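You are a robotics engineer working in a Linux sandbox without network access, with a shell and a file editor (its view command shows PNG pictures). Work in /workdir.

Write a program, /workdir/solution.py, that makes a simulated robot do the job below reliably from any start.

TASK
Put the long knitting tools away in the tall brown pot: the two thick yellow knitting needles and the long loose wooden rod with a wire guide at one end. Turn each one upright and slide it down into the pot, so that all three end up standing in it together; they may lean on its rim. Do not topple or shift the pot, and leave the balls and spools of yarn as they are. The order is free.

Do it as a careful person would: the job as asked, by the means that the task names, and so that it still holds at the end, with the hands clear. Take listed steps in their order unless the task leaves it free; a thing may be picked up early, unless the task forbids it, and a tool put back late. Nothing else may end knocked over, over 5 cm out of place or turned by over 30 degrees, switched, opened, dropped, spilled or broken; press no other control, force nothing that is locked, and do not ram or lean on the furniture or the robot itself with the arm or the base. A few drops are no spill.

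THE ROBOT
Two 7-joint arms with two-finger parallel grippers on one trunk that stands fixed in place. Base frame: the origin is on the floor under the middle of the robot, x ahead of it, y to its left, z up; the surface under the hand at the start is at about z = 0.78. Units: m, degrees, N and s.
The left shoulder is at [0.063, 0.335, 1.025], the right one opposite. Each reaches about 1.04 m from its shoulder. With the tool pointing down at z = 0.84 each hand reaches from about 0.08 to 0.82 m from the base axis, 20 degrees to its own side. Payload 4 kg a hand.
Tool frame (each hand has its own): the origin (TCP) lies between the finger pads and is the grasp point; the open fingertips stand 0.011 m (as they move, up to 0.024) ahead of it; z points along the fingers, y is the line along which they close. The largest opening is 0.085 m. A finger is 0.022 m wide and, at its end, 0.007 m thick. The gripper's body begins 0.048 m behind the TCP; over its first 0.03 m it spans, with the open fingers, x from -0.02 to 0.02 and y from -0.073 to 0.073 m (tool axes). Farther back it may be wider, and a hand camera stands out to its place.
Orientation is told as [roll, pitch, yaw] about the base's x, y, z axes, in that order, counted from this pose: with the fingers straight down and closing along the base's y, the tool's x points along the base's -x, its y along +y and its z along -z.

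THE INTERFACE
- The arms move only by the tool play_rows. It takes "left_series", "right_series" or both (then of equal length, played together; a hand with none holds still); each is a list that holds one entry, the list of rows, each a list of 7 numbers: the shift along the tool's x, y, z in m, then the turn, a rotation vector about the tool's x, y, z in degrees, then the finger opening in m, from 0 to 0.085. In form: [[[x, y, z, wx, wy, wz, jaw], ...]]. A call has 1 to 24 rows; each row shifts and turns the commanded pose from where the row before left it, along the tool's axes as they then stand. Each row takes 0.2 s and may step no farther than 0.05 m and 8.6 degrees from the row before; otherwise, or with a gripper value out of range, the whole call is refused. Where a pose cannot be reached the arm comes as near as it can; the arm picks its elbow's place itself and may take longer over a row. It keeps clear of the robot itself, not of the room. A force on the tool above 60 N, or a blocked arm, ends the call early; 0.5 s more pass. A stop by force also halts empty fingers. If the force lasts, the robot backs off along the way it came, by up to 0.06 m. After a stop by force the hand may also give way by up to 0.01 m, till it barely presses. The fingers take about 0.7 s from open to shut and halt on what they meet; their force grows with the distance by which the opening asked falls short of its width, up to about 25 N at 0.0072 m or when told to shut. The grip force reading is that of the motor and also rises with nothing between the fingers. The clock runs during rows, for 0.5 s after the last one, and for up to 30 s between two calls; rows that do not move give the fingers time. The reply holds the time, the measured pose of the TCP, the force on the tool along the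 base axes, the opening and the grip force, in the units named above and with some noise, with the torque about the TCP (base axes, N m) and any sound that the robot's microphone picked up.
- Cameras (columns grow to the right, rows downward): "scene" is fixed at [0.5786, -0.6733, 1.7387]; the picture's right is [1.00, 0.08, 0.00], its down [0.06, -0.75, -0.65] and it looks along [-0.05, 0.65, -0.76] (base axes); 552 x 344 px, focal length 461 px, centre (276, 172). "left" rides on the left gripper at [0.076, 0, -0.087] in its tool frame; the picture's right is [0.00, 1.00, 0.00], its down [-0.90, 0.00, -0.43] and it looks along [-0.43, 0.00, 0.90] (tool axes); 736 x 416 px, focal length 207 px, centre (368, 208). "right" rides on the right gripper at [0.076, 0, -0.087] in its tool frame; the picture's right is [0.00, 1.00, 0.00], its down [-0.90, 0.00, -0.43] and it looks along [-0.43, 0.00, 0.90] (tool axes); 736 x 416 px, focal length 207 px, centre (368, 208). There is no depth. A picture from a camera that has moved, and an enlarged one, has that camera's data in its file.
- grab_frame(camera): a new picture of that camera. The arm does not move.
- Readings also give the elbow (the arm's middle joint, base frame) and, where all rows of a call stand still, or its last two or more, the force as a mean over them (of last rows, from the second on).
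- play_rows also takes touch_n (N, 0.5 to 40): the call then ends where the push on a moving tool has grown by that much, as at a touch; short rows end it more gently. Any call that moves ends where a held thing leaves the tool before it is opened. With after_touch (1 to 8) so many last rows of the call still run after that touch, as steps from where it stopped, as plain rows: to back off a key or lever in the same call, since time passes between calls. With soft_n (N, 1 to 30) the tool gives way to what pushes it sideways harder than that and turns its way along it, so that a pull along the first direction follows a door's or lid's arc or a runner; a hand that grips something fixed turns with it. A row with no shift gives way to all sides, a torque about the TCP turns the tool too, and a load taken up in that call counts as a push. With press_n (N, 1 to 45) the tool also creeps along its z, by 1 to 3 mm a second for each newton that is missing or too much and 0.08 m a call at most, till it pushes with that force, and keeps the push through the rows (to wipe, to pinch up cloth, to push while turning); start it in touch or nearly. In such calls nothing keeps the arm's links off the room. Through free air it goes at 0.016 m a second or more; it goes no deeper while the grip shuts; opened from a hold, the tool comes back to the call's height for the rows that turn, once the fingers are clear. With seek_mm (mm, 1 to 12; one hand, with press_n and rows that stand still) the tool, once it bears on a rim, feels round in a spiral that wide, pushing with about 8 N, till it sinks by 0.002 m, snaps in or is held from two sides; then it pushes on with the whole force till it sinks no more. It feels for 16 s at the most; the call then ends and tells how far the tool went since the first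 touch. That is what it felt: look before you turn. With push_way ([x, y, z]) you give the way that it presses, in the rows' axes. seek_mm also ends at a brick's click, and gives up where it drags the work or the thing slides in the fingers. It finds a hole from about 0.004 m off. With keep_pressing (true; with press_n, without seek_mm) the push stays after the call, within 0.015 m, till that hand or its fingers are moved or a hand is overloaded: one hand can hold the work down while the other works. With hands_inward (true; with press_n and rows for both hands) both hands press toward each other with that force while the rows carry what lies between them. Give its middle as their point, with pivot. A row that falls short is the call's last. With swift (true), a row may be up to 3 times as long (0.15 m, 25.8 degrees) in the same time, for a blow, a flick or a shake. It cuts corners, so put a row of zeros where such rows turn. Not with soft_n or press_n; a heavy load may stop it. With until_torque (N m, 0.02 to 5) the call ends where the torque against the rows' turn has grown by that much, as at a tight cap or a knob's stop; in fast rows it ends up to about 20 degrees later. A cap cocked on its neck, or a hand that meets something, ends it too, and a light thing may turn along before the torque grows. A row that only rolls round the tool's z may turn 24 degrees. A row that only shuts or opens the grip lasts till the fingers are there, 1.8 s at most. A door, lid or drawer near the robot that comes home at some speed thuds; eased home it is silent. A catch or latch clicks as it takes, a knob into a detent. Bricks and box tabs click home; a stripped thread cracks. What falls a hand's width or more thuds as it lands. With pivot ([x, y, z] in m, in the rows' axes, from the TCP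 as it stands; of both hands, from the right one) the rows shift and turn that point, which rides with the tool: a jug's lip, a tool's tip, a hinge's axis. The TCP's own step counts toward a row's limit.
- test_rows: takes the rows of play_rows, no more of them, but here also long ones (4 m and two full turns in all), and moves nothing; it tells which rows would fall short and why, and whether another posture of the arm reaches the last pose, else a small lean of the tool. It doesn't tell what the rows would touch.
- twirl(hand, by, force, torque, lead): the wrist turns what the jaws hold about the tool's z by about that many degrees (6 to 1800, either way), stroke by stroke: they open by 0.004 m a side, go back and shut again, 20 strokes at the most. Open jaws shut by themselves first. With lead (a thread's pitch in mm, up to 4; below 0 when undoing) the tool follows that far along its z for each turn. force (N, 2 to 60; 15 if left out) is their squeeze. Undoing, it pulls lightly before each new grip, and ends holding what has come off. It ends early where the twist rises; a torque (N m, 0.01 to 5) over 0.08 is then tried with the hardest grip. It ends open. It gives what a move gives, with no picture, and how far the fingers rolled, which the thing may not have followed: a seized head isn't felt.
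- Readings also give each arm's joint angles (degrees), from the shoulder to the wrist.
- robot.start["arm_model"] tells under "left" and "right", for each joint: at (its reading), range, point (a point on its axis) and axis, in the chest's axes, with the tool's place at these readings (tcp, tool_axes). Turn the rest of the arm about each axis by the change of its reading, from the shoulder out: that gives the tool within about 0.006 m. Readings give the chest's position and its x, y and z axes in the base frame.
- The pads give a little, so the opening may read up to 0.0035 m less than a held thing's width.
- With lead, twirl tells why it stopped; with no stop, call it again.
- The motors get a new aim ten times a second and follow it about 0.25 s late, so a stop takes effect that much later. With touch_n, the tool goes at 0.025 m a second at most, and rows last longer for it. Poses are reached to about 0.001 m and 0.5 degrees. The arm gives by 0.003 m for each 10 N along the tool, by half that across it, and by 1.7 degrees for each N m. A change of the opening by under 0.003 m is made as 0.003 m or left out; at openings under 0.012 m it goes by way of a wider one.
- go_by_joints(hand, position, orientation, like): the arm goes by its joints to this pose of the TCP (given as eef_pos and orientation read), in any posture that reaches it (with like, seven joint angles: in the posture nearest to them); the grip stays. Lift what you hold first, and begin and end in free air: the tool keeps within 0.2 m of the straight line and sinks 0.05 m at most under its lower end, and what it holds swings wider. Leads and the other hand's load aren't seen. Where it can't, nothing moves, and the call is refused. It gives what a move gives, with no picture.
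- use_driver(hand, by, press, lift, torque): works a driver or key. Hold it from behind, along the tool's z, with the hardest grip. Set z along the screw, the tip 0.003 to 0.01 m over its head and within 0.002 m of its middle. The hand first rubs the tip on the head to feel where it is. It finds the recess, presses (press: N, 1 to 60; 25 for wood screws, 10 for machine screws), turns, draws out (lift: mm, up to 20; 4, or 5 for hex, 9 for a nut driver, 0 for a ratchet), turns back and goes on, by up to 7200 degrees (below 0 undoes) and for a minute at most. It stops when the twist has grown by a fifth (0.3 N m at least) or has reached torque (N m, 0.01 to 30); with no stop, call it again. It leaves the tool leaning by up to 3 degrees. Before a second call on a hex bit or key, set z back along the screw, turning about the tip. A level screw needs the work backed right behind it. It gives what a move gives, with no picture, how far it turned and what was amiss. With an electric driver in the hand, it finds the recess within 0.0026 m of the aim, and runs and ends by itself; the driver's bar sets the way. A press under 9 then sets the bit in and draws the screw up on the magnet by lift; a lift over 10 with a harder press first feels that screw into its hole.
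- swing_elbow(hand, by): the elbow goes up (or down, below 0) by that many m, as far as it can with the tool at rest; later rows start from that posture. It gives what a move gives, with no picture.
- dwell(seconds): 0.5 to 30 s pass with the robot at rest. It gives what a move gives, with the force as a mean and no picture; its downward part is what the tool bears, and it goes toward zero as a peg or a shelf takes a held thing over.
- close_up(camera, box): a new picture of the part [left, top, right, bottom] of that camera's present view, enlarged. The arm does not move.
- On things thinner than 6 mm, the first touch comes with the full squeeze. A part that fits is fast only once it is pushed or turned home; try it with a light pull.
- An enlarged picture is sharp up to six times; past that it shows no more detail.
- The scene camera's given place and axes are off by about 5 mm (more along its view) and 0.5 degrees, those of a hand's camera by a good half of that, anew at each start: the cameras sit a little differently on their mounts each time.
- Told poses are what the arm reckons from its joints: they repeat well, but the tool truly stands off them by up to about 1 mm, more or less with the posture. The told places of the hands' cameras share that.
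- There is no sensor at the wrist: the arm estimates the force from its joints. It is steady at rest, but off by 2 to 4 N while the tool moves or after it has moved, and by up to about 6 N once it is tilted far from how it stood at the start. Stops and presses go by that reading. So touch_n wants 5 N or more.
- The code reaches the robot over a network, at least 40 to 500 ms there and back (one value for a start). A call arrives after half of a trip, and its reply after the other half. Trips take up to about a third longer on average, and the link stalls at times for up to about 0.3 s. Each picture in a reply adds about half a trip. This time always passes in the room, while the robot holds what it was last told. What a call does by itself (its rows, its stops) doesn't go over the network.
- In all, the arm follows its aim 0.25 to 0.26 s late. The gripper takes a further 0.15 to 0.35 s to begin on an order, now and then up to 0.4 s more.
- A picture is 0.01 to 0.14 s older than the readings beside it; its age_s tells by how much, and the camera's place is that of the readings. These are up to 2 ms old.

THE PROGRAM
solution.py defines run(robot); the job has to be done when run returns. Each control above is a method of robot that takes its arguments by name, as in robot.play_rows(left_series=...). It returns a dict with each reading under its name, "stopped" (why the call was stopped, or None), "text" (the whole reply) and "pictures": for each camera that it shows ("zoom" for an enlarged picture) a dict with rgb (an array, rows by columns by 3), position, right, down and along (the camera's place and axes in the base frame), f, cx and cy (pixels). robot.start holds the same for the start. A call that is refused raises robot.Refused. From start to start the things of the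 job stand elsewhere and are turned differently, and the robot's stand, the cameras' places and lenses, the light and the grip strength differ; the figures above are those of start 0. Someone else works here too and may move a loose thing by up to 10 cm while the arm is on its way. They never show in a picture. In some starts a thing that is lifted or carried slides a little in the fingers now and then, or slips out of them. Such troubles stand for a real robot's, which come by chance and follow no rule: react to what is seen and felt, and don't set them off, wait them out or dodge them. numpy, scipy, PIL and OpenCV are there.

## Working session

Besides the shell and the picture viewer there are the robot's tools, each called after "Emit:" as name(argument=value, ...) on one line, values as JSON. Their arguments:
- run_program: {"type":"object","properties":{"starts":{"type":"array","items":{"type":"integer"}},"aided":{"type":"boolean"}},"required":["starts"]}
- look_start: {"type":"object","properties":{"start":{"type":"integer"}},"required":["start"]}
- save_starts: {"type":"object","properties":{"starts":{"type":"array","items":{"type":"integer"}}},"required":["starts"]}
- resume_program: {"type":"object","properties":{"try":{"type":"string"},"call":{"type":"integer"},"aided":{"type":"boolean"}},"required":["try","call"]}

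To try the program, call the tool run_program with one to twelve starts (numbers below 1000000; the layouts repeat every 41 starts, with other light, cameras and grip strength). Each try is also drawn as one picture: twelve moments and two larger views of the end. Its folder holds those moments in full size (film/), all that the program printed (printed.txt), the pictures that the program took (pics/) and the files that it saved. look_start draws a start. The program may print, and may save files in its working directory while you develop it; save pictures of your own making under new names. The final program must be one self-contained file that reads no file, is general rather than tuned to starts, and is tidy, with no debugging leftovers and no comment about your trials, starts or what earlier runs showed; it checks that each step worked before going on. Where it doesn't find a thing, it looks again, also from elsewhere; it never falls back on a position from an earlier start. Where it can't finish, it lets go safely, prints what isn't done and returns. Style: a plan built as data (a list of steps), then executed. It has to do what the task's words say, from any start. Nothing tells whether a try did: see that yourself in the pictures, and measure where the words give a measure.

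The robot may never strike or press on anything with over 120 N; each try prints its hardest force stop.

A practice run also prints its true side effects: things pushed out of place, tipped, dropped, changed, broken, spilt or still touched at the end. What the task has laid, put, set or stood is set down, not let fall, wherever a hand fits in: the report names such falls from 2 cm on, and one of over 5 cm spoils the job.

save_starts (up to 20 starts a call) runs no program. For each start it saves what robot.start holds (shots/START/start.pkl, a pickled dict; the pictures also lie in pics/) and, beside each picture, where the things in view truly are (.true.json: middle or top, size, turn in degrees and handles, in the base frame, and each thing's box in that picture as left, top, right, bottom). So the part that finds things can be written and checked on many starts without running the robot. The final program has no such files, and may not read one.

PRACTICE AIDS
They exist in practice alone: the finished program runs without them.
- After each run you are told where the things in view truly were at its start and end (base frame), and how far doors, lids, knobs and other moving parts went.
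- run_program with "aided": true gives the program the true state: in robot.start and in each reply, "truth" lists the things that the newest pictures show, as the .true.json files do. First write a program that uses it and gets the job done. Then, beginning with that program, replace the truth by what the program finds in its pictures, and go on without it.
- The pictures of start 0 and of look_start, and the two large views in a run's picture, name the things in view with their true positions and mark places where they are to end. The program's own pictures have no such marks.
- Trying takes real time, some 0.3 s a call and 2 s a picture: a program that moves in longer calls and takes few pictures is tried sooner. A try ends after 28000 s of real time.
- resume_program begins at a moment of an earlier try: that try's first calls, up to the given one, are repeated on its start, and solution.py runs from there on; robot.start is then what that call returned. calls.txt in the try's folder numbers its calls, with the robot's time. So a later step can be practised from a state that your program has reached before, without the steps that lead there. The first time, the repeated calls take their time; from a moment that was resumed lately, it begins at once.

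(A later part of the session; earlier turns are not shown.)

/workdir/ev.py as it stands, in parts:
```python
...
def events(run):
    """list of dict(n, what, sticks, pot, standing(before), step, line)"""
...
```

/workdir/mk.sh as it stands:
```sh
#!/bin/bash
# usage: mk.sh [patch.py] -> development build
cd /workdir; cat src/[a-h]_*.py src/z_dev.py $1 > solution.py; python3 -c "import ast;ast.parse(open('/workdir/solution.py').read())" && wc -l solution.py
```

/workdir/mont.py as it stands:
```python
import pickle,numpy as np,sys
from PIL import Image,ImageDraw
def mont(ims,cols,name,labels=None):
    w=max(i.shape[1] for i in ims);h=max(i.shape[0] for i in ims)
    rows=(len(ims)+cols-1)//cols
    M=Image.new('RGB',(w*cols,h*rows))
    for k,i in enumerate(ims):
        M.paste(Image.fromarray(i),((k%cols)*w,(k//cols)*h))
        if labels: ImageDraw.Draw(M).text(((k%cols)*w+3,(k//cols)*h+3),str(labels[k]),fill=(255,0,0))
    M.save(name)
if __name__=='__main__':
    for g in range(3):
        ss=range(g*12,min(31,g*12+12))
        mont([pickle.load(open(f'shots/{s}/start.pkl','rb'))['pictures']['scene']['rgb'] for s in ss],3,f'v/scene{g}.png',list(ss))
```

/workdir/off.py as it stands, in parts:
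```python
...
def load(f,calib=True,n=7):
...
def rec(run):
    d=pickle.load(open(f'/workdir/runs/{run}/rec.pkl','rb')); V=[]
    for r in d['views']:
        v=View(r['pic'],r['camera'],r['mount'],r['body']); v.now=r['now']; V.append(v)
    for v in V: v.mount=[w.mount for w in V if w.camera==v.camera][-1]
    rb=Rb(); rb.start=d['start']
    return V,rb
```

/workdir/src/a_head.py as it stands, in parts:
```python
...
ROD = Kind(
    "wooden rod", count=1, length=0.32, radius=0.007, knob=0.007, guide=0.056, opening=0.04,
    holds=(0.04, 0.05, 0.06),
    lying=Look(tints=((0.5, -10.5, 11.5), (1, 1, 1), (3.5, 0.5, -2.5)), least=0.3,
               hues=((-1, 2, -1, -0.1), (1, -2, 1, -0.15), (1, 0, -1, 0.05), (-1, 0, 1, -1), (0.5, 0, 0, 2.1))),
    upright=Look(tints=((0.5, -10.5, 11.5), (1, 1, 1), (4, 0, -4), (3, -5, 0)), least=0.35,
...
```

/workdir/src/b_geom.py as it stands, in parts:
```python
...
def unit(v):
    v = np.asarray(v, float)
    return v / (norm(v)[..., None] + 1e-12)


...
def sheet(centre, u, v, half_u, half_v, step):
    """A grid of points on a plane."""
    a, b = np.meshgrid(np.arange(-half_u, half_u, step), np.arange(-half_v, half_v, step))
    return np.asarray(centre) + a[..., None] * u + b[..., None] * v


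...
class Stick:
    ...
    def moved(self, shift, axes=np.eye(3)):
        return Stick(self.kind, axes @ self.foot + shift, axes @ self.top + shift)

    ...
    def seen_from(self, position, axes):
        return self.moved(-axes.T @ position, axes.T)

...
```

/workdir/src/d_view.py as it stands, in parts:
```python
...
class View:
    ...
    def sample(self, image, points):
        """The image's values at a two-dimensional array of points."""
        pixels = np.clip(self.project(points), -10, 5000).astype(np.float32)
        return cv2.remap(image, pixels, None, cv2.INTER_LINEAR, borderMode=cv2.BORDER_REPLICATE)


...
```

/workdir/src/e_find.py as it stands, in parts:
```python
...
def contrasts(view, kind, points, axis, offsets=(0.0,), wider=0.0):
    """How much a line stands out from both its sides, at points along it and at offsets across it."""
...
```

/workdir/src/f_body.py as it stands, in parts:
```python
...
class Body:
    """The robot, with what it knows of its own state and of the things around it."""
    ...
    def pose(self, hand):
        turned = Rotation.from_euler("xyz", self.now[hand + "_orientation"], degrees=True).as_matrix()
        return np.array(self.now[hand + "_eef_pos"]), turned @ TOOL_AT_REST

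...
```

```bash
cd /workdir; cat src/h_job.py; cat ev.py; cat t35.py; cat sv.py; cat lg.sh
```

```text
# ---------------------------------------------------------------- the job

class Job:
    """The steps of the work. Each checks its outcome and raises Setback if that is not as it should be."""

    def __init__(self, robot):
        self.body = Body(robot)
        self.lying, self.things, self.failed = [], [], []
        self.counted = dict.fromkeys(KINDS, 0)  # the most of each kind that were seen in the pot together
        self.looks = self.searches = 0
        self.target = self.grasp = self.entry = None

    def missing(self):
        """The kinds of the tools that were not put into the pot."""
        return [kind for kind in KINDS for _ in range(kind.count - len(of_kind(kind, self.body.standing)))]

    def unseen(self):
        """The kinds of the tools that were put into the pot, but not seen there."""
        return [kind for kind in KINDS for _ in of_kind(kind, self.body.standing)[self.counted[kind]:]]

    @property
    def hand(self):
        return self.grasp.hand

    def held(self):
        return self.body.load[self.hand].moved(*self.body.pose(self.hand))

    def hold(self, stick):
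        self.body.load[self.hand] = stick.seen_from(*self.body.pose(self.hand))

    # ---- looking

    def learn_from(self, views):
        calibration = self.body.calibration
        if len(calibration.known) < 14:
            for view in views:
                calibration.add(view)
            calibration.solve()

    def locate_pot(self, views):
        body = self.body
        pot = None if body.pot is None else find_pot(views, body.pot, 0.2)
        pot = find_pot(views) if pot is None else pot
        if pot is None:
            raise Setback("the pot was not found")
        if body.pot is not None:
            body.standing = [stick.moved(pot - body.pot) for stick in body.standing]
        body.pot = pot
        for view in views:
            view.pot = pot
        LOG("pot", pot)  # DEV

    def count_standing(self, views, held=()):
        """Looks in the pot for all tools that are not elsewhere; one that is hidden there keeps its old place."""
        body, standing = self.body, []
        for kind in KINDS:
            wanted, hidden = kind.count - len(of_kind(kind, [*self.lying, *held])), of_kind(kind, body.standing)
            seen = find_standing(views, kind, wanted, [*held, *standing], hidden, body.pot) if wanted else []
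            for stick in seen[:len(hidden)]:
                hidden.remove(min(hidden, key=stick.offset))
            self.counted[kind] = max(self.counted[kind], len(seen))
            standing += (seen + hidden)[:wanted]
        body.standing = standing
        LOG("standing", *(SHOW(stick) for stick in standing), list(self.counted.values()))  # DEV

    def over_pot(self, *rings):
        """Points on rings round the pot's axis, each given by its height over the rim and its radius."""
        spokes = heading(np.arange(0, 360, 90))
        return np.vstack([self.body.pot + (POT_RIM + height) * UP + radius * spokes for height, radius in rings])

    def pot_pictures(self, hand, height):
        """Three pictures of the pot and of what is over it, up to a height."""
        way = unit(np.cross(UP, self.body.pot - self.body.pose(hand)[0]))
        return self.body.pictures_in_a_row(hand, way, self.over_pot((-0.02, 0.13), (height, 0.1)))

    def face_pot(self, hand, height, eye_height, avoided):
        """Brings a camera to the pot's side, if it can so that it does not look along the avoided directions."""
        self.looks += 1
        sides = heading(np.arange(0, 360, 20) + 7 * self.looks)
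        eyes = np.vstack([distance * sides + (POT_RIM + eye_height * distance / 0.25) * UP for distance in (0.25, 0.31)])
        costs = np.repeat((0, 0.3), len(sides)) + np.tile(2 * np.sum((unit(level(avoided)) @ sides.T) ** 4, 0), 2)
        targets = self.over_pot((0, 0.06), (0.1, 0.08), (height, 0.05))
        self.body.aim(hand, self.body.pot + eyes, targets, costs, room=STEREO + 0.015)

    def side_pictures(self, hand, earlier):
        """Pictures of the pot from a new side, and from so low that the tools show against the room."""
        self.face_pot(hand, 0.2, 0.07, [view.position - self.body.pot for view in earlier])
        return self.pot_pictures(hand, 0.22)

    def bench_pictures(self):
        """Looks over the bench with both hands, from other places each time."""
        body, views = self.body, []
        jitter = 0.06 * min(self.looks, 1) * heading(137 * self.looks)
        self.looks += 1
        for hand, side in zip(HANDS, (1, -1)):
            for eye, middle in (((0.72, 0.2, 1.2), (0.82, 0, 0.8)), ((0.48, 0.28, 1.28), (0.45, -0.03, 0.85))):
                eyes = np.multiply(eye, (1, side, 1)) + jitter + np.outer((0, 0.06, 0.12), (0, side, 0.7))
                area = sheet(np.multiply(middle, (1, side, 1)), heading(0), heading(90), 0.22, 0.22, 0.109)
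                with contextlib.suppress(Setback):
                    body.aim(hand, eyes, area.reshape(-1, 3), (0, 0.3, 0.6))
                views.append(body.picture(hand))
        return views

    def survey(self):
        """Finds the pot, the tools that lie about and those that stand in it."""
        body, first, views = self.body, not self.looks, []
        self.lying, self.things, self.grasp = [], [], None
        if first:
            views = [body.view_of(body.robot.start["pictures"][hand], hand) for hand in HANDS]
            body.pot = find_pot(views)
        views += self.bench_pictures()
        self.learn_from(views)
        self.locate_pot(views)
        for kind in KINDS:
            if self.counted[kind] < kind.count:
                self.lying += find_on_bench(views, kind, kind.count - self.counted[kind], self.lying + body.standing)
        LOG("lying", *(SHOW(stick) for stick in self.lying))  # DEV
        if not first:
            self.count_standing(views + self.side_pictures(HANDS[int(body.pot[1] > 0)], views[-1:]))
        self.searches = self.searches + 1 if len(self.lying) < len(self.missing()) else 0
        if self.searches and (self.searches < 3 or not self.lying):
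            raise Setback("not all of the tools were found")

    def park(self, hand):
        """Takes a hand out to its own side."""
        now = self.body.joints(hand)
        goal = np.array([*PARKED, np.clip(now[6], -140, 140)])
        if np.abs(goal - now).max() > 8:
            self.body.travel(hand, [goal])

    # ---- taking a tool

    def choose(self, kind):
        """Picks the uppermost of the lying tools of a kind, and a hand for it."""
        def burden(stick):
            return sum(stick.lies_under(lying) for lying in self.lying if lying is not stick), -stick.middle[2]

        self.plan_grasp(min(of_kind(kind, self.lying), key=burden), None, STEREO)

    def plan_grasp(self, stick, near_hand, sidestep):
        things = [*self.things, *(lying.spheres(0.004) for lying in self.lying if lying is not stick)]
        grasp = best_grasp(self.body, near_hand, stick, things, self.failed, sidestep)
        if grasp is None:
            raise Setback(f"no grasp on the {stick.kind.name} was found")
        self.target, self.grasp = stick, grasp

    def look_closely(self):
        """Measures the chosen tool and what lies around it, and settles the grasp."""
        body = self.body
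        for _ in range(3):
            old, kind, hand = self.target, self.target.kind, self.hand
            self.park(other(hand))
            body.travel(hand, self.grasp.postures)
            views = body.pictures_in_a_row(hand, self.grasp.axes[:, 1])
            self.learn_from(views[::2])
            alike = of_kind(kind, self.lying)
            rest = [stick for stick in self.lying if stick.kind is not kind] + body.standing
            found = find_lying(views, kind, len(alike), rest, alike, (old.middle, heading(0), heading(90), 0.33, 0.33))
            new = self.renew(views, alike, found).get(old)
            LOG("close", *(SHOW(stick) for stick in found))  # DEV
            if new is None:
                raise Setback(f"the {kind.name} is no longer where it was")
            self.things = [surface_near(views, self.grasp.position, self.lying)]
            self.plan_grasp(new, hand, 0.0)
            around = self.grasp.position + 0.04 * heading(np.arange(0, 360, 60))
            if views[1].sees(around).mean() > 0.8 and norm(self.grasp.position - views[1].position) < 0.36:
                return self.park(other(self.hand))
            self.plan_grasp(new, self.hand, STEREO)
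        raise Setback(f"the {kind.name} could not be seen well")

    def renew(self, views, known, found):
        """Replaces the known tools by the nearest of those found anew."""
        renewed, used = {}, []
        for old, new in sorted(itertools.product(known, found), key=lambda pair: pair[0].offset(pair[1])):
            if old not in renewed and new not in used and old.offset(new) < 0.16:
                used.append(new)
                renewed[old] = footed(views, new.towards(old.axis), 0.55)
        self.lying = [renewed.get(stick, stick) for stick in self.lying]
        return renewed

    def take(self):
        """Comes close, checks that the tool is still there, feels its way down and shuts the fingers."""
        body, grasp, hand = self.body, self.grasp, self.hand
        stick, kind = grasp.stick, grasp.stick.kind
        body.travel(hand, grasp.postures)
        body.jaw[hand] = kind.opening
        if body.feel(hand, grasp.position - NEAR * grasp.axes[:, 2], grasp.axes, 0.02) > 0.005:
            raise Setback(f"the {hand} hand met something on its way to the {kind.name}")
        others, views = [lying for lying in self.lying if lying is not self.target], [body.picture(hand)]
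        seen, score = placed(views, fitted(views, stick, others, 0.008), others, 0.12)
        LOG("recheck", round(score, 2), seen.foot - stick.foot, seen.top - stick.top)  # DEV
        if score < stick.least or norm(seen.middle - stick.middle) > 0.035:
            raise Setback(f"the {kind.name} has moved")
        beyond = 0.008 * grasp.low
        left = body.feel(hand, grasp.position - beyond * UP, grasp.axes, 0.004)
        LOG("left", left, body.pose(hand)[0] - grasp.position)  # DEV
        if left > beyond + 0.008:
            raise Setback(f"the {hand} hand met something near the {kind.name}")
        if body.now["stopped"]:
            body.move(hand, body.pose(hand)[0] + 0.002 * UP, grasp.axes)
        body.grip(hand, 0.0)
        LOG("width", body.width(hand))  # DEV
        if not kind.radius < body.width(hand) < 2 * kind.radius + 0.004:
            raise Setback(f"the fingers did not close on the {kind.name}")
        self.hold(stick.pinched(*body.pose(hand)))
        self.lying = others

    def lift(self):
        body, hand = self.body, self.hand
        position, axes = body.pose(hand)
        spheres = carried(body.tool_spheres(hand), position, axes)
        rise = CLUTTER + 0.05 - np.min(spheres[:, 2] - spheres[:, 3])
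        body.move(hand, position + 0.03 * UP, axes, step=0.008)
        body.move(hand, position + max(rise, 0.05) * UP, axes, step=0.02)

    # ---- standing it in the pot

    def carry(self):
        """Turns the tool upright and brings it over the pot."""
        body, hand = self.body, self.hand
        trails, costs = upright_ways(body, hand, body.load[hand])
        trails = trails[np.argsort(costs + norm(trails[:, 0] - body.joints(hand)) / 400)]
        trail = trails[body.travel(hand, trails[:, 0])]
        body.reserved[hand] = list(body.arms[hand].spheres(trail, hand_spheres(0.04)) + (0, 0, 0, 0.02))

    def watch(self):
        """The other hand measures the pot, what stands in it, and how the tool sits in the fingers."""
        body, hand = self.body, self.hand
        for _ in range(5):
            try:
                if self.measure_over_pot():
                    return
                self.park(other(hand))
                self.carry()
            except Setback as trouble:
                if body.load[hand] is None:
                    raise
                print(f"Looking again: {trouble}.")
        raise Setback("the tool could not be brought over the pot")

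    def measure_over_pot(self):
        """Returns whether the held tool hangs ready over the pot."""
        body, (position, axes) = self.body, self.body.pose(self.hand)
        self.face_pot(other(self.hand), 0.3, 0.19, [np.cross(UP, axes[:, 1])])
        views = self.pot_pictures(other(self.hand), position[2] - POT_RIM)
        self.locate_pot(views)
        seen = find_held(views, self.held(), position, axes, body.standing)
        if seen is None:
            raise Setback("the tool in the hand was not seen")
        LOG("held", SHOW(seen), seen.foot - self.held().foot, seen.top - self.held().top)  # DEV
        self.hold(seen)
        if any(is_gone(views, stick, [seen]) for stick in body.standing):
            self.count_standing(views, [seen])
        return norm(level(seen.foot - body.pot)) < 0.06 and seen.axis[2] > 0.96 and seen.foot[2] > POT_RIM + 0.02

    def glance(self):
        """One more picture from the watching hand; returns how far the tool's foot has strayed from the pot since."""
        body, expected = self.body, self.held()
        position, axes = body.pose(self.hand)
        views = [body.picture(other(self.hand), self.over_pot((-0.02, 0.13), (position[2] - POT_RIM, 0.1)))]
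        before = expected.foot - body.pot
        try:
            self.locate_pot(views)
        except Setback:
            return np.inf
        seen, score = placed(views, fitted(views, expected, body.standing, 0.015, axes[:, 1]), body.standing, 0.03)
        LOG("glance", round(score, 2), seen.foot - expected.foot, seen.top - expected.top)  # DEV
        if score < expected.least:
            return np.inf
        self.hold(seen.slid(expected.foot, 0))
        return norm(level(self.held().foot - body.pot - before))

    def on_the_way_in(self, height):
        """The hand's pose with the tool on its planned line, the foot at a height."""
        foot, mouth, _ = self.entry
        place = self.body.pot + foot + (mouth - foot) * (height - POT_FLOOR) / (POT_RIM - POT_FLOOR)
        return stood(self.body.load[self.hand], self.body.pose(self.hand)[1], place, place + mouth - foot)

    def lower(self):
        """Slides the tool down to the floor of the pot; if that fails, draws it out and measures anew."""
        body, hand = self.body, self.hand
        for _ in range(4):
            self.entry = way_in(body, hand, leave_room=len(self.missing()) > 1)
            if self.entry is None:
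                break
            if self.slide_down():
                return
            (position, axes), held = body.pose(hand), self.held()
            body.move(hand, position + held.axis * max(POT_RIM + HOVER - held.foot[2], 0) / held.axis[2], axes, 0.015)
            self.watch()
        raise Setback("no way into the pot was found")

    def slide_down(self):
        """Returns whether the tool has come to stand on the pot's floor."""
        body, hand = self.body, self.hand
        body.move(hand, *self.on_the_way_in(POT_RIM + 0.03), step=0.015)
        if self.glance() > 0.008:
            return False
        body.move(hand, *self.on_the_way_in(POT_RIM + 0.025), step=0.01)
        if body.feel(hand, *self.on_the_way_in(POT_RIM - 0.03), 0.01) > 0.005 or self.glance() > 0.008:
            return False
        if body.feel(hand, *self.on_the_way_in(POT_FLOOR + 0.03), 0.01) < 0.005:
            body.feel(hand, *self.on_the_way_in(POT_FLOOR - 0.04), 0.003)
        LOG("down", self.held().foot - body.pot)  # DEV
        return bool(body.now["stopped"]) and self.held().foot[2] < POT_FLOOR + 0.035

    def let_go(self):
        """Leans the tool towards the rim, opens the fingers and backs away."""
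        body, hand = self.body, self.hand
        self.hold(self.held().slid(self.held().at_height(POT_FLOOR), 0))
        load, foot = body.load[hand], self.held().foot + 0.002 * UP
        aims = np.linspace(self.held().at_height(POT_RIM), body.pot + self.entry[2], 8)
        body.play(hand, list(zip(*stood(load, body.pose(hand)[1], foot, aims))))
        body.standing.append(self.held())
        body.load[hand] = None
        body.grip(hand, load.kind.opening)
        position, axes = body.pose(hand)
        body.move(hand, withdrawn(load, position, axes, 0.09), axes, step=0.01)
        body.reserved[hand] = []
        body.grip(hand, OPEN)

    def confirm(self):
        """Checks that the pot still stands and that one more tool is in it, from several sides if need be."""
        views = self.pot_pictures(other(self.hand), 0.22)
        self.locate_pot(views)
        views.append(self.body.picture(self.hand))
        self.count_standing(views)
        for hand in (self.hand, other(self.hand)):
            if self.unseen():
                views = views[-2:] + self.side_pictures(hand, views[-2:])
                self.count_standing(views)
        if self.unseen():
            raise Setback("not all that was put in is seen to stand in the pot")

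    # ---- after a setback, and at the end

    def make_safe(self):
        """Lays a tool that is still held back where it was taken, and lifts the hands out of the clutter."""
        body = self.body
        body.reserved = {hand: [] for hand in HANDS}
        for hand in HANDS:
            if body.load[hand] is not None:
                self.lay_back()
            position, axes = body.pose(hand)
            if position[2] < CLUTTER + 0.05:
                body.grip(hand, max(body.jaw[hand], NEEDLE.opening))
                body.move(hand, position - 0.05 * axes[:, 2], axes, step=0.01)
                body.move(hand, level(body.pose(hand)[0]) + (CLUTTER + 0.1) * UP, axes)
            if body.jaw[hand] < OPEN:
                body.grip(hand, OPEN)

    def lay_back(self):
        body, grasp, hand = self.body, self.grasp, self.hand
        arm, load = body.arms[hand], body.load[hand]
        position, axes = stood(load, grasp.axes, grasp.stick.foot, grasp.stick.top)
        if body.pose(hand)[0][2] > CLUTTER + 0.05:
            self.park(other(hand))
            _, q = arm.postures(level(position) + (CLUTTER + 0.13) * UP, axes, grasp.postures[0])
            body.travel(hand, q[np.argsort(arm.strain(q) + norm(q - grasp.postures[0]) / 100)])
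        body.feel(hand, position + 0.002 * UP, axes, 0.01)
        body.load[hand] = None

    def clear_hands(self):
        for hand in HANDS:
            self.park(hand)


def plan_for(job):
    """The steps for the tools that lie about."""
    steps = []
    for stick in job.lying:
        steps += [(job.choose, stick.kind), (job.look_closely,), (job.take,), (job.lift,), (job.carry,),
                  (job.watch,), (job.lower,), (job.let_go,), (job.confirm,)]
    return steps


def run(robot):
    job = Job(robot)
    for _ in range(10):
        try:
            job.make_safe()
            job.survey()
            for step, *arguments in plan_for(job):
                LOG("STEP", step.__name__, job.body.now["clock"])  # DEV
                step(*arguments)
        except (Setback, robot.Refused) as trouble:
            print(f"Setback: {trouble}.")
            job.failed += [job.grasp] * (job.grasp is not None)
            if job.searches > 4:
                break
        else:
            if not job.missing():
                break
    for step in (job.make_safe, job.clear_hands):
        with contextlib.suppress(Setback, robot.Refused):
            step()
    for kind in job.missing():
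        print(f"Not done: a {kind.name} is not in the pot.")
    for kind in job.unseen():
        print(f"Not sure: a {kind.name} was stood in the pot, but was not seen there afterwards.")
    if not job.missing() and not job.unseen():
        print("All three tools stand in the pot.")
from off import *
import re
def nums(s): return np.array([float(x) for x in s.split()])
def sticks_in(line):
    return [Stick(NEEDLE if k=='kni' else ROD, nums(f), nums(t)) for k,f,t in re.findall(r'<(\w+) foot \[([^\]]*)\] top \[([^\]]*)\]',line)]
def S(s):
    a = s.axis
    return f"<{s.kind.name[:3]} {np.round(s.foot, 3)} {np.round(s.top, 3)} h{np.degrees(np.arctan2(a[1], a[0])):.0f} el{np.degrees(np.arcsin(a[2])):.0f}>"
def events(run):
    """list of dict(n, what, sticks, pot, standing(before), step, line)"""
    out=[]; pot=None; standing=[]; step='survey'; lying=[]
    for line in open(f'/workdir/runs/{run}/log.txt'):
        m=re.match(r'\[(\d+) cpu \d+\] (\w+)(.*)',line)
        if not m: continue
        n,w,rest=int(m[1]),m[2],m[3]
        if w=='pot' and 'score' not in rest: pot=nums(rest.strip()[1:-1])
        if w=='STEP': step=rest.split()[0]
        if w=='SETBACK' and step!='watch' and step!='lower': step='survey'
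        if w in('standing','held','close','lying','recheck','glance','way'):
            out.append(dict(n=n,what=w,sticks=sticks_in(rest),pot=pot,standing=standing,lying=lying,step=step,line=rest,
                            tail=[nums(x) for x in re.findall(r'\[([^\]]*)\]',rest.split('>')[-1])]))
        if w=='standing' and (step!='watch' or len(sticks_in(rest))==len(standing)): standing=sticks_in(rest)
        if w=='lying': lying=sticks_in(rest)
    return out
def take(V,n,k,pot):
    vs=V[n-k:n]
    for v in vs: v.pot=pot
    return vs
def draw(v,sticks,scale=1):
    im=v.rgb.copy()
    for s,c in zip(sticks,[(255,0,0),(0,255,0),(0,0,255),(255,0,255),(0,255,255)]*3):
        for p in v.project(np.linspace(s.foot,s.top,24)): cv2.circle(im,tuple(np.int32(np.clip(p,-99,999)).tolist()),1,c,-1)
    return im
from ev import *
from mont import mont
run='014_start12'; V,rb=rec(run); E=events(run); ims=[];lab=[]
e=[e for e in E if e['what']=='held' and e['n']==39][0]
b=Body(rb); b.now=V[38].now; load=e['sticks'][0].seen_from(*b.pose('left'))
for i in (38,39,40,43,45):
    v=V[i]; v.pot=e['pot']; b.now=v.now; s=load.moved(*b.pose('left')); ax=b.pose('left')[1]
    f=fitted([v],s,e['standing'],0.015,ax[:,1]); print(f.foot-s.foot,f.top-s.top,v.now['left_wrist_force'])
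    ims+= [cv2.resize(draw(v,[s,f]+e['standing']),None,fx=1.3,fy=1.3)]; lab.append(str(i))
mont(ims[:4],2,'v/a.png',lab)
from off import *
from mont import mont
import sys
# usage: sv.py out cols run:i,j,k ...
ims=[];lab=[]
for a in sys.argv[3:]:
    run,idx=a.split(':'); d=pickle.load(open(f'/workdir/runs/{run}/rec.pkl','rb'))['views']
    for i in map(int,idx.split(',')): ims.append(d[i]['pic']['rgb']); lab.append(f"{run} {i} {d[i]['camera']} t={d[i]['now']['clock']} {np.round(d[i]['pic']['position'],2)}")
mont(ims,int(sys.argv[2]),'v/'+sys.argv[1]+'.png',lab)
#!/bin/bash
for d in "$@"; do echo "== $d"; grep -v -e "pot score" -e marks -e "\] pot " -e guesses -e stopped $d/log.txt | grep -v "STEP [^c]" | grep -v "STEP c[ao]" | cut -c1-230; done
```

```bash
cd /workdir; sed -i 's/def nums(s): return np.array(\[float(x) for x in s.split()\])/def nums(s): return np.array([float(x) for x in s.replace(",", " ").split()])/' ev.py; ./mk.sh; python3 t35.py; ./lg.sh runs/014_start12 | tail -50
```

```text
1690 solution.py
[-0.  0. -0.] [ 0.    -0.001  0.   ] [-0.6, 0.6, -0.4]
[-0.     0.002  0.   ] [-0.     0.002  0.   ] [0.5, 0.6, -0.4]
[ 0.    -0.009 -0.   ] [-0.     0.006  0.   ] [-0.9, 0.7, 1.2]
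[-0.     0.008  0.   ] [ 0.    -0.003 -0.   ] [1.1, -0.2, 0.6]
[ 0.    -0.006 -0.   ] [-0.     0.003  0.   ] [0.1, -0.2, 0.9]
[51 cpu 52] glance 0.78 [ 0.0006 -0.012  -0.0095] [ 0.0005  0.0049 -0.0086]
[54 cpu 53] held <woo foot [ 0.443 -0.199  1.034] top [ 0.422 -0.197  1.355] h 174 el 86> [ 0.0001  0.0065 -0.001 ] [ 0.0004 -0.0021  0.0002]
[54 cpu 54] way in [0.018 0.018 0.785] [0.006 0.014 0.98 ] [-0.0254  0.0092  0.98  ] room 0.008544155877284288 0.004601320326038181 0.03141597931651801
[55 cpu 54] glance 0.84 [ 0.     -0.0018 -0.    ] [-0.      0.0004  0.    ]
[56 cpu 54] glance 0.88 [ 0.     -0.0168 -0.0005] [-0.      0.0044  0.0002]
[59 cpu 55] held <woo foot [ 0.442 -0.202  1.034] top [ 0.422 -0.198  1.354] h 167 el 86> [ 0.0006  0.0077 -0.0012] [ 0.0001 -0.0033  0.0002]
[59 cpu 55] SETBACK no way into the pot was found
[63 cpu 61] lying <woo foot [0.471 0.086 0.79 ] top [ 0.179 -0.048  0.789] h -155 el -0>
[63 cpu 62] Traceback (most recent call last):
  File "solution.py", line 1014, in _piece
                               ~~~~~~~~~~~~~~~~~~~~~~~^
        hand=hand, position=positions[-1].tolist(), orientation=orientation.tolist(), like=end.tolist()))
        ^^^^^^^^^^^^^^^^^^^^^^^^^^^^^^^^^^^^^^^^^^^^^^^^^^^^^^^^^^^^^^^^^^^^^^^^^^^^^^^^^^^^^^^^^^^^^^^^
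           ~~~~~~~~~~~~^^
Refused: it found no way there; nothing moved

During handling of the above exception, another exception occurred:

Traceback (most recent call last):
  File "solution.py", line 1685, in run
    try: _run(robot)
         ~~~~^^^^^^^
  File "solution.py", line 1638, in run
    job.survey()
    ~~~~~~~~~~^^
  File "solution.py", line 1375, in survey
    self.count_standing(views + self.side_pictures(HANDS[int(body.pot[1] > 0)], views[-1:]))
                                ~~~~~~~~~~~~~~~~~~^^^^^^^^^^^^^^^^^^^^^^^^^^^^^^^^^^^^^^^^^
  File "solution.py", line 1343, in side_pictures
    self.face_pot(hand, 0.2, 0.07, [view.position - self.body.pot for view in earlier])
    ~~~~~~~~~~~~~^^^^^^^^^^^^^^^^^^^^^^^^^^^^^^^^^^^^^^^^^^^^^^^^^^^^^^^^^^^^^^^^^^^^^^
  File "solution.py", line 1339, in face_pot
    self.body.aim(hand, self.body.pot + eyes, targets, costs, room=STEREO + 0.015)
    ~~~~~~~~~~~~~^^^^^^^^^^^^^^^^^^^^^^^^^^^^^^^^^^^^^^^^^^^^^^^^^^^^^^^^^^^^^^^^^
  File "solution.py", line 1082, in aim
    self.travel(hand, q[np.argsort(cost)][::2])
    ~~~~~~~~~~~^^^^^^^^^^^^^^^^^^^^^^^^^^^^^^^^
  File "solution.py", line 1004, in travel
    self._piece(hand, begin, end, gap_of)
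    ~~~~~~~~~~~^^^^^^^^^^^^^^^^^^^^^^^^^^
  File "solution.py", line 1021, in _piece
    if not smooth[0] or gap_of(trail[0]).min() < min(0.015, gap_of(trail[0, 0])[0] - 0.004):
                                                            ~~~~~~~~~~~~~~~~~~~^^^
IndexError: too many indices for array: array is 0-dimensional, but 1 were indexed

[63 cpu 62] END 452.1
```

View /workdir/v/a.png

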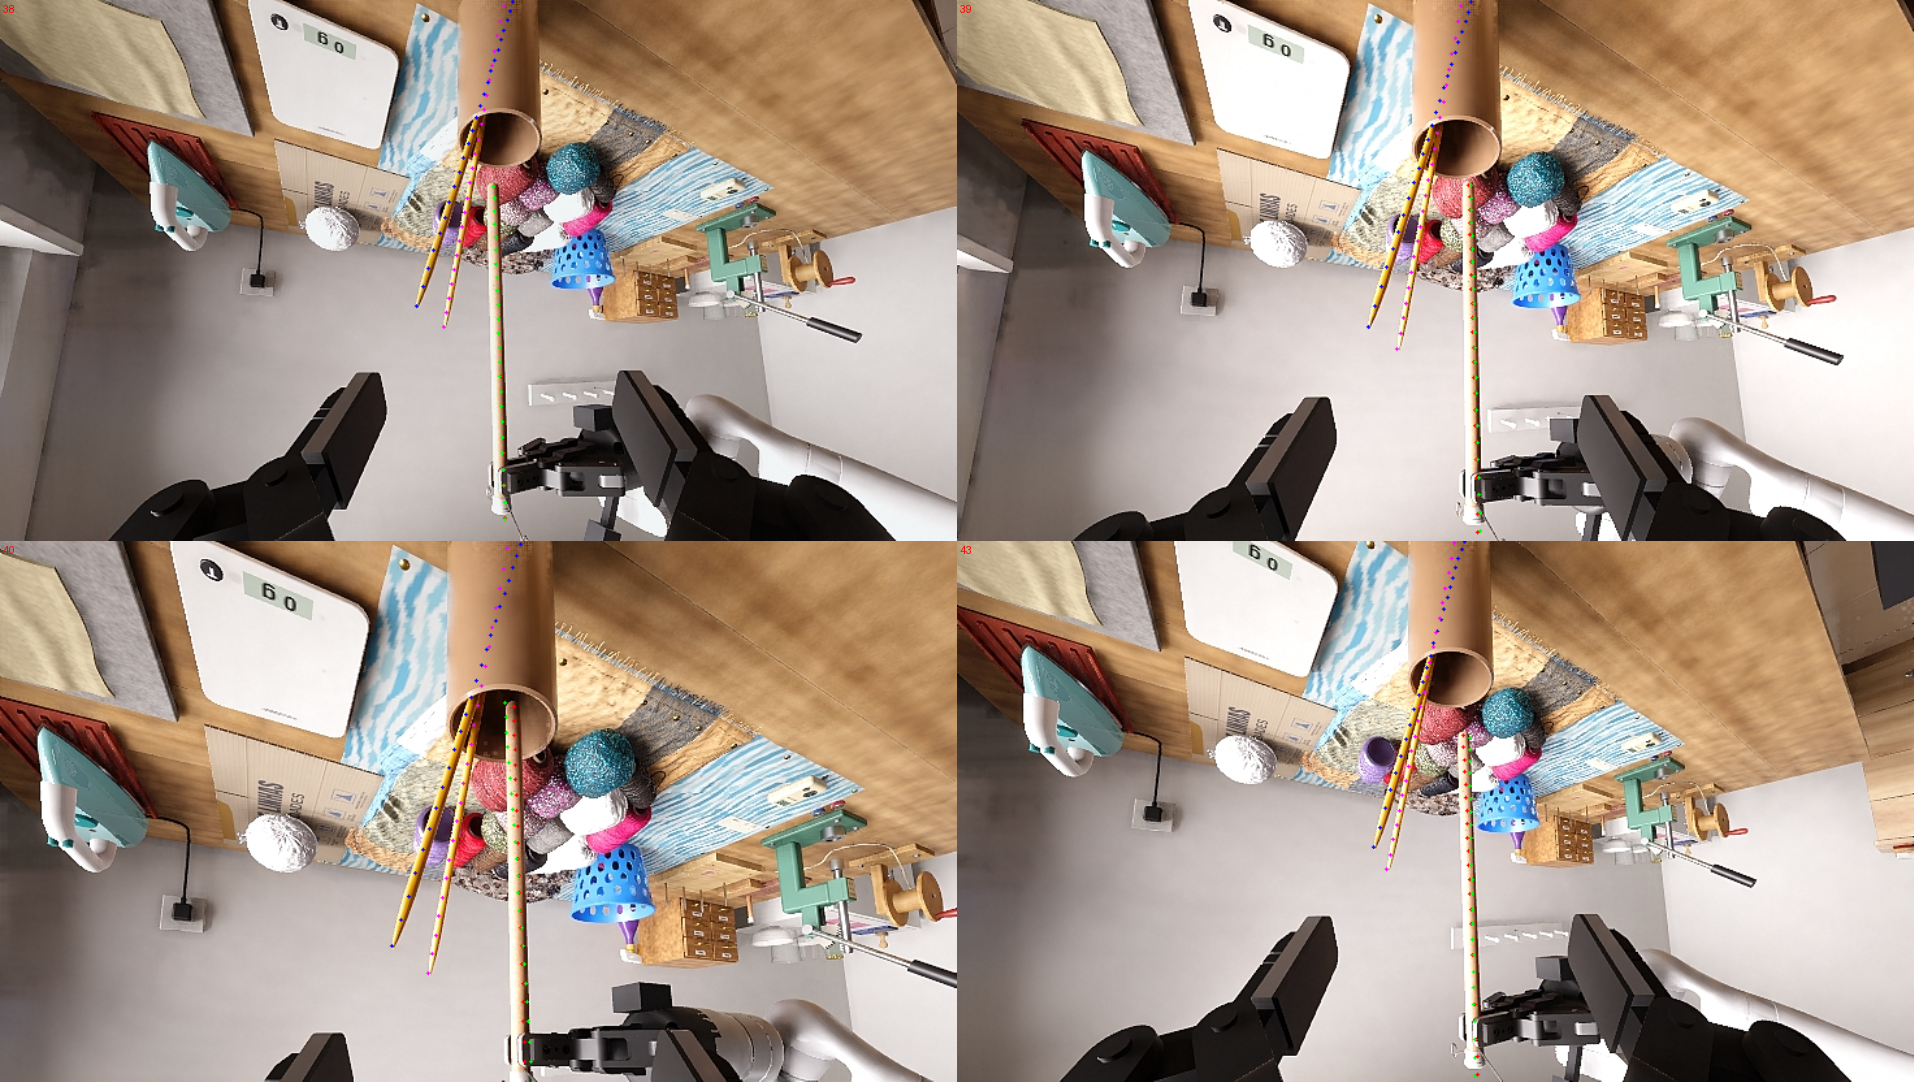

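```bash
cd /workdir; cat > t36.py <<'E'
from ev import *
from mont import mont
run='014_start12'; V,rb=rec(run); E=events(run); ims=[];lab=[]
e=[e for e in E if e['what']=='held' and e['n']==39][0]
b=Body(rb); b.now=V[38].now; load=e['sticks'][0].seen_from(*b.pose('left'))
for i in (37,39,40,43,45,50,55):
    v=V[i]; v.pot=e['pot']; b.now=v.now; s=load.moved(*b.pose('left')); ax=b.pose('left')[1]
    across=unit(np.cross(s.axis,s.middle-v.position))
    g=sheet(s.middle,across,s.axis,0.03,0.19,0.0004)
    im=v.sample(v.rgb,g).copy(); im[::8,75]=(255,0,0)
    pts=g[:,75]
    c=contrasts(v,ROD,pts[::8],s.axis,np.linspace(-.03,.03,150))
    c=cv2.resize(np.clip(c*128,0,255).astype(np.uint8),im.shape[1::-1],interpolation=cv2.INTER_NEAREST); c=np.dstack([c]*3); c[::8,75]=(255,0,0)
    ims.append(np.hstack([im,c]))
cv2.imwrite('v/a.png',np.hstack(ims)[...,::-1])
E
python3 t36.py
```

```text
(no output)
```

View /workdir/v/a.png

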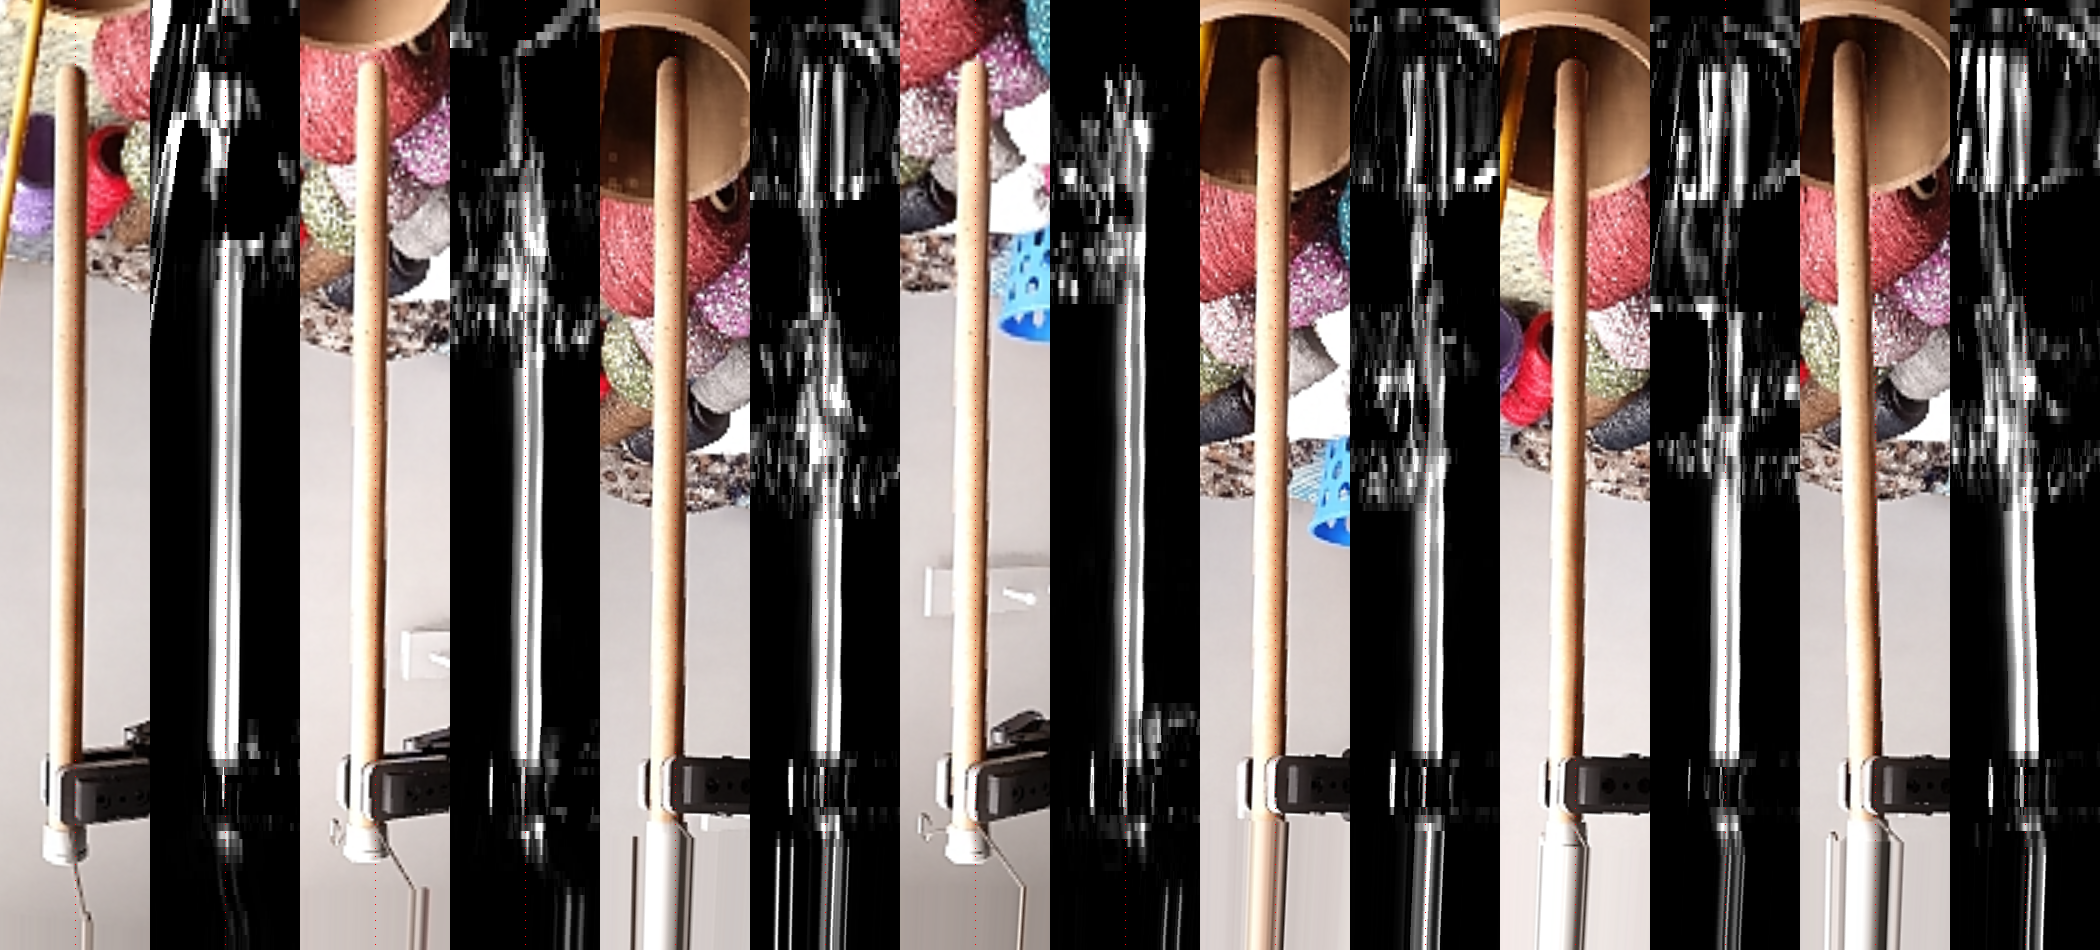

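```bash
cd /workdir; cat off.py; cat t32.py | head -40; ls runs | tr '\n' ' '
```

```text
import pickle,glob,time,numpy as np,os
np.set_printoptions(precision=3,suppress=True,linewidth=200)
def core(parts=('a_head','b_geom','c_arm','d_view','e_find','f_body','g_plan','h_job')):
    g={'__name__':'__main__','RECORD':lambda *a:0,'LOG':lambda *a:(print(*a) if os.environ.get('V') else None)}
    for p in parts:
        f=f'/workdir/src/{p}.py'
        if os.path.exists(f): exec(compile(open(f).read(),f,'exec'),g)
    return g
G=core(); globals().update({k:v for k,v in G.items() if not k.startswith('__')})
SETS=sorted(glob.glob('/workdir/runs/00[89]_*/data.pkl'))
def load(f,calib=True,n=7):
    d=pickle.load(open(f,'rb')); cal=Calibration(); V=[]
    for tag,cam,pic,body,truth in d['views']:
        v=View(pic,cam,cal.mounts[cam],body); v.tag=tag; V.append(v)
    c=f.replace('data.pkl','mount.pkl')
    if calib=='cache' and os.path.exists(c):
        for h,m in pickle.load(open(c,'rb')).items(): cal.mounts[h][:]=m
    elif calib:
        for v in V[:n]: cal.add(v)
        cal.solve(); pickle.dump(cal.mounts,open(c,'wb'))
    pot=np.array([x for x in d['truth'] if 'pot' in x['name']][0]['centre'])
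    return V,cal,pot-[.44,-.16,.88]

def truth_sticks(off):
    def mk(kind,c,h,sl):
        a=heading(h)*np.cos(np.radians(sl))+UP*np.sin(np.radians(sl)); c=np.array(c)+off
        f=c+a*(.201 if kind is NEEDLE else .15); return Stick(kind,f,f-a*kind.length)
    return mk(NEEDLE,(.864,.018,.862),46,1.6),mk(NEEDLE,(.837,-.003,.844),34.3,14.8),mk(ROD,(.332,.0765,.787),24.9,0)
def show(s,off=0):
    a=s.axis if s.axis[0]>0 else -s.axis
    return f"{s.middle-off} h={np.degrees(np.arctan2(a[1],a[0])):.1f} sl={np.degrees(np.arcsin(a[2])):.1f}"
class Rb:
    class Refused(Exception): pass
def rec(run):
    d=pickle.load(open(f'/workdir/runs/{run}/rec.pkl','rb')); V=[]
    for r in d['views']:
        v=View(r['pic'],r['camera'],r['mount'],r['body']); v.now=r['now']; V.append(v)
    for v in V: v.mount=[w.mount for w in V if w.camera==v.camera][-1]
    rb=Rb(); rb.start=d['start']
    return V,rb
from ev import *
import sys
tot=[0,0]
for run in sorted(os.listdir('runs')):
    if run[:3] not in sys.argv[2:]: continue
    V,rb=rec(run); E=events(run); put=[]
    for e in E:
        if e['what']=='held':
            last=e['sticks'][0]
            if 'h' in sys.argv[1]:
                vs=take(V,e['n'],3,e['pot']); hand=other(vs[0].camera)
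                b=Body(rb); b.now=vs[-1].now; pos,ax=b.pose(hand)
                ex=Stick(last.kind,last.foot-e['tail'][0],last.top-e['tail'][1]).pinched(pos,ax)
                s=find_held(vs,ex,pos,ax,e['standing'])
                if last.kind is ROD or s is None: print(run,e['n'],s and (s.seen_from(pos,ax).foot,ex.seen_from(pos,ax).foot,f"{placed(vs,s,e['standing'],0)[1]:.2f}"))
        if e['what']=='standing' and e['step']!='watch' and 's' in sys.argv[1]:
            if e['step']=='confirm': put.append(last.kind)
            vs=take(V,e['n'],4 if e['step']=='confirm' else 7,e['pot']); found=[]
            for k in KINDS: found+=find_standing(vs,k,k.count,found,[s for s in e['standing'] if s.kind is k],e['pot'])
            got=[s.kind for s in found]
            tot[got==put]+=1
            print(run,e['n'],e['step'][0],'ok ' if got==put else 'BAD',len(put),*[f"{s.kind.name[0]} {np.round(s.top-e['pot'],2)} {placed(vs,s,[o for o in found if o is not s],0)[1]:.2f}" for s in found])
print(tot)
003_start0 004_start0 005_start0 006_start0 007_start0 008_start0 009_start1 009_start10 009_start11 009_start16 009_start19 009_start2 009_start23 009_start25 009_start3 009_start30 009_start6 009_start9 010_start0 010_start1 011_start0 011_start1 012_start0 012_start10 012_start11 012_start19 013_start2 013_start3 013_start4 013_start5 013_start6 013_start7 013_start8 013_start9 014_start12 014_start13 014_start14 014_start15 014_start16 014_start7 014_start8 014_start9 015_start9 
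```

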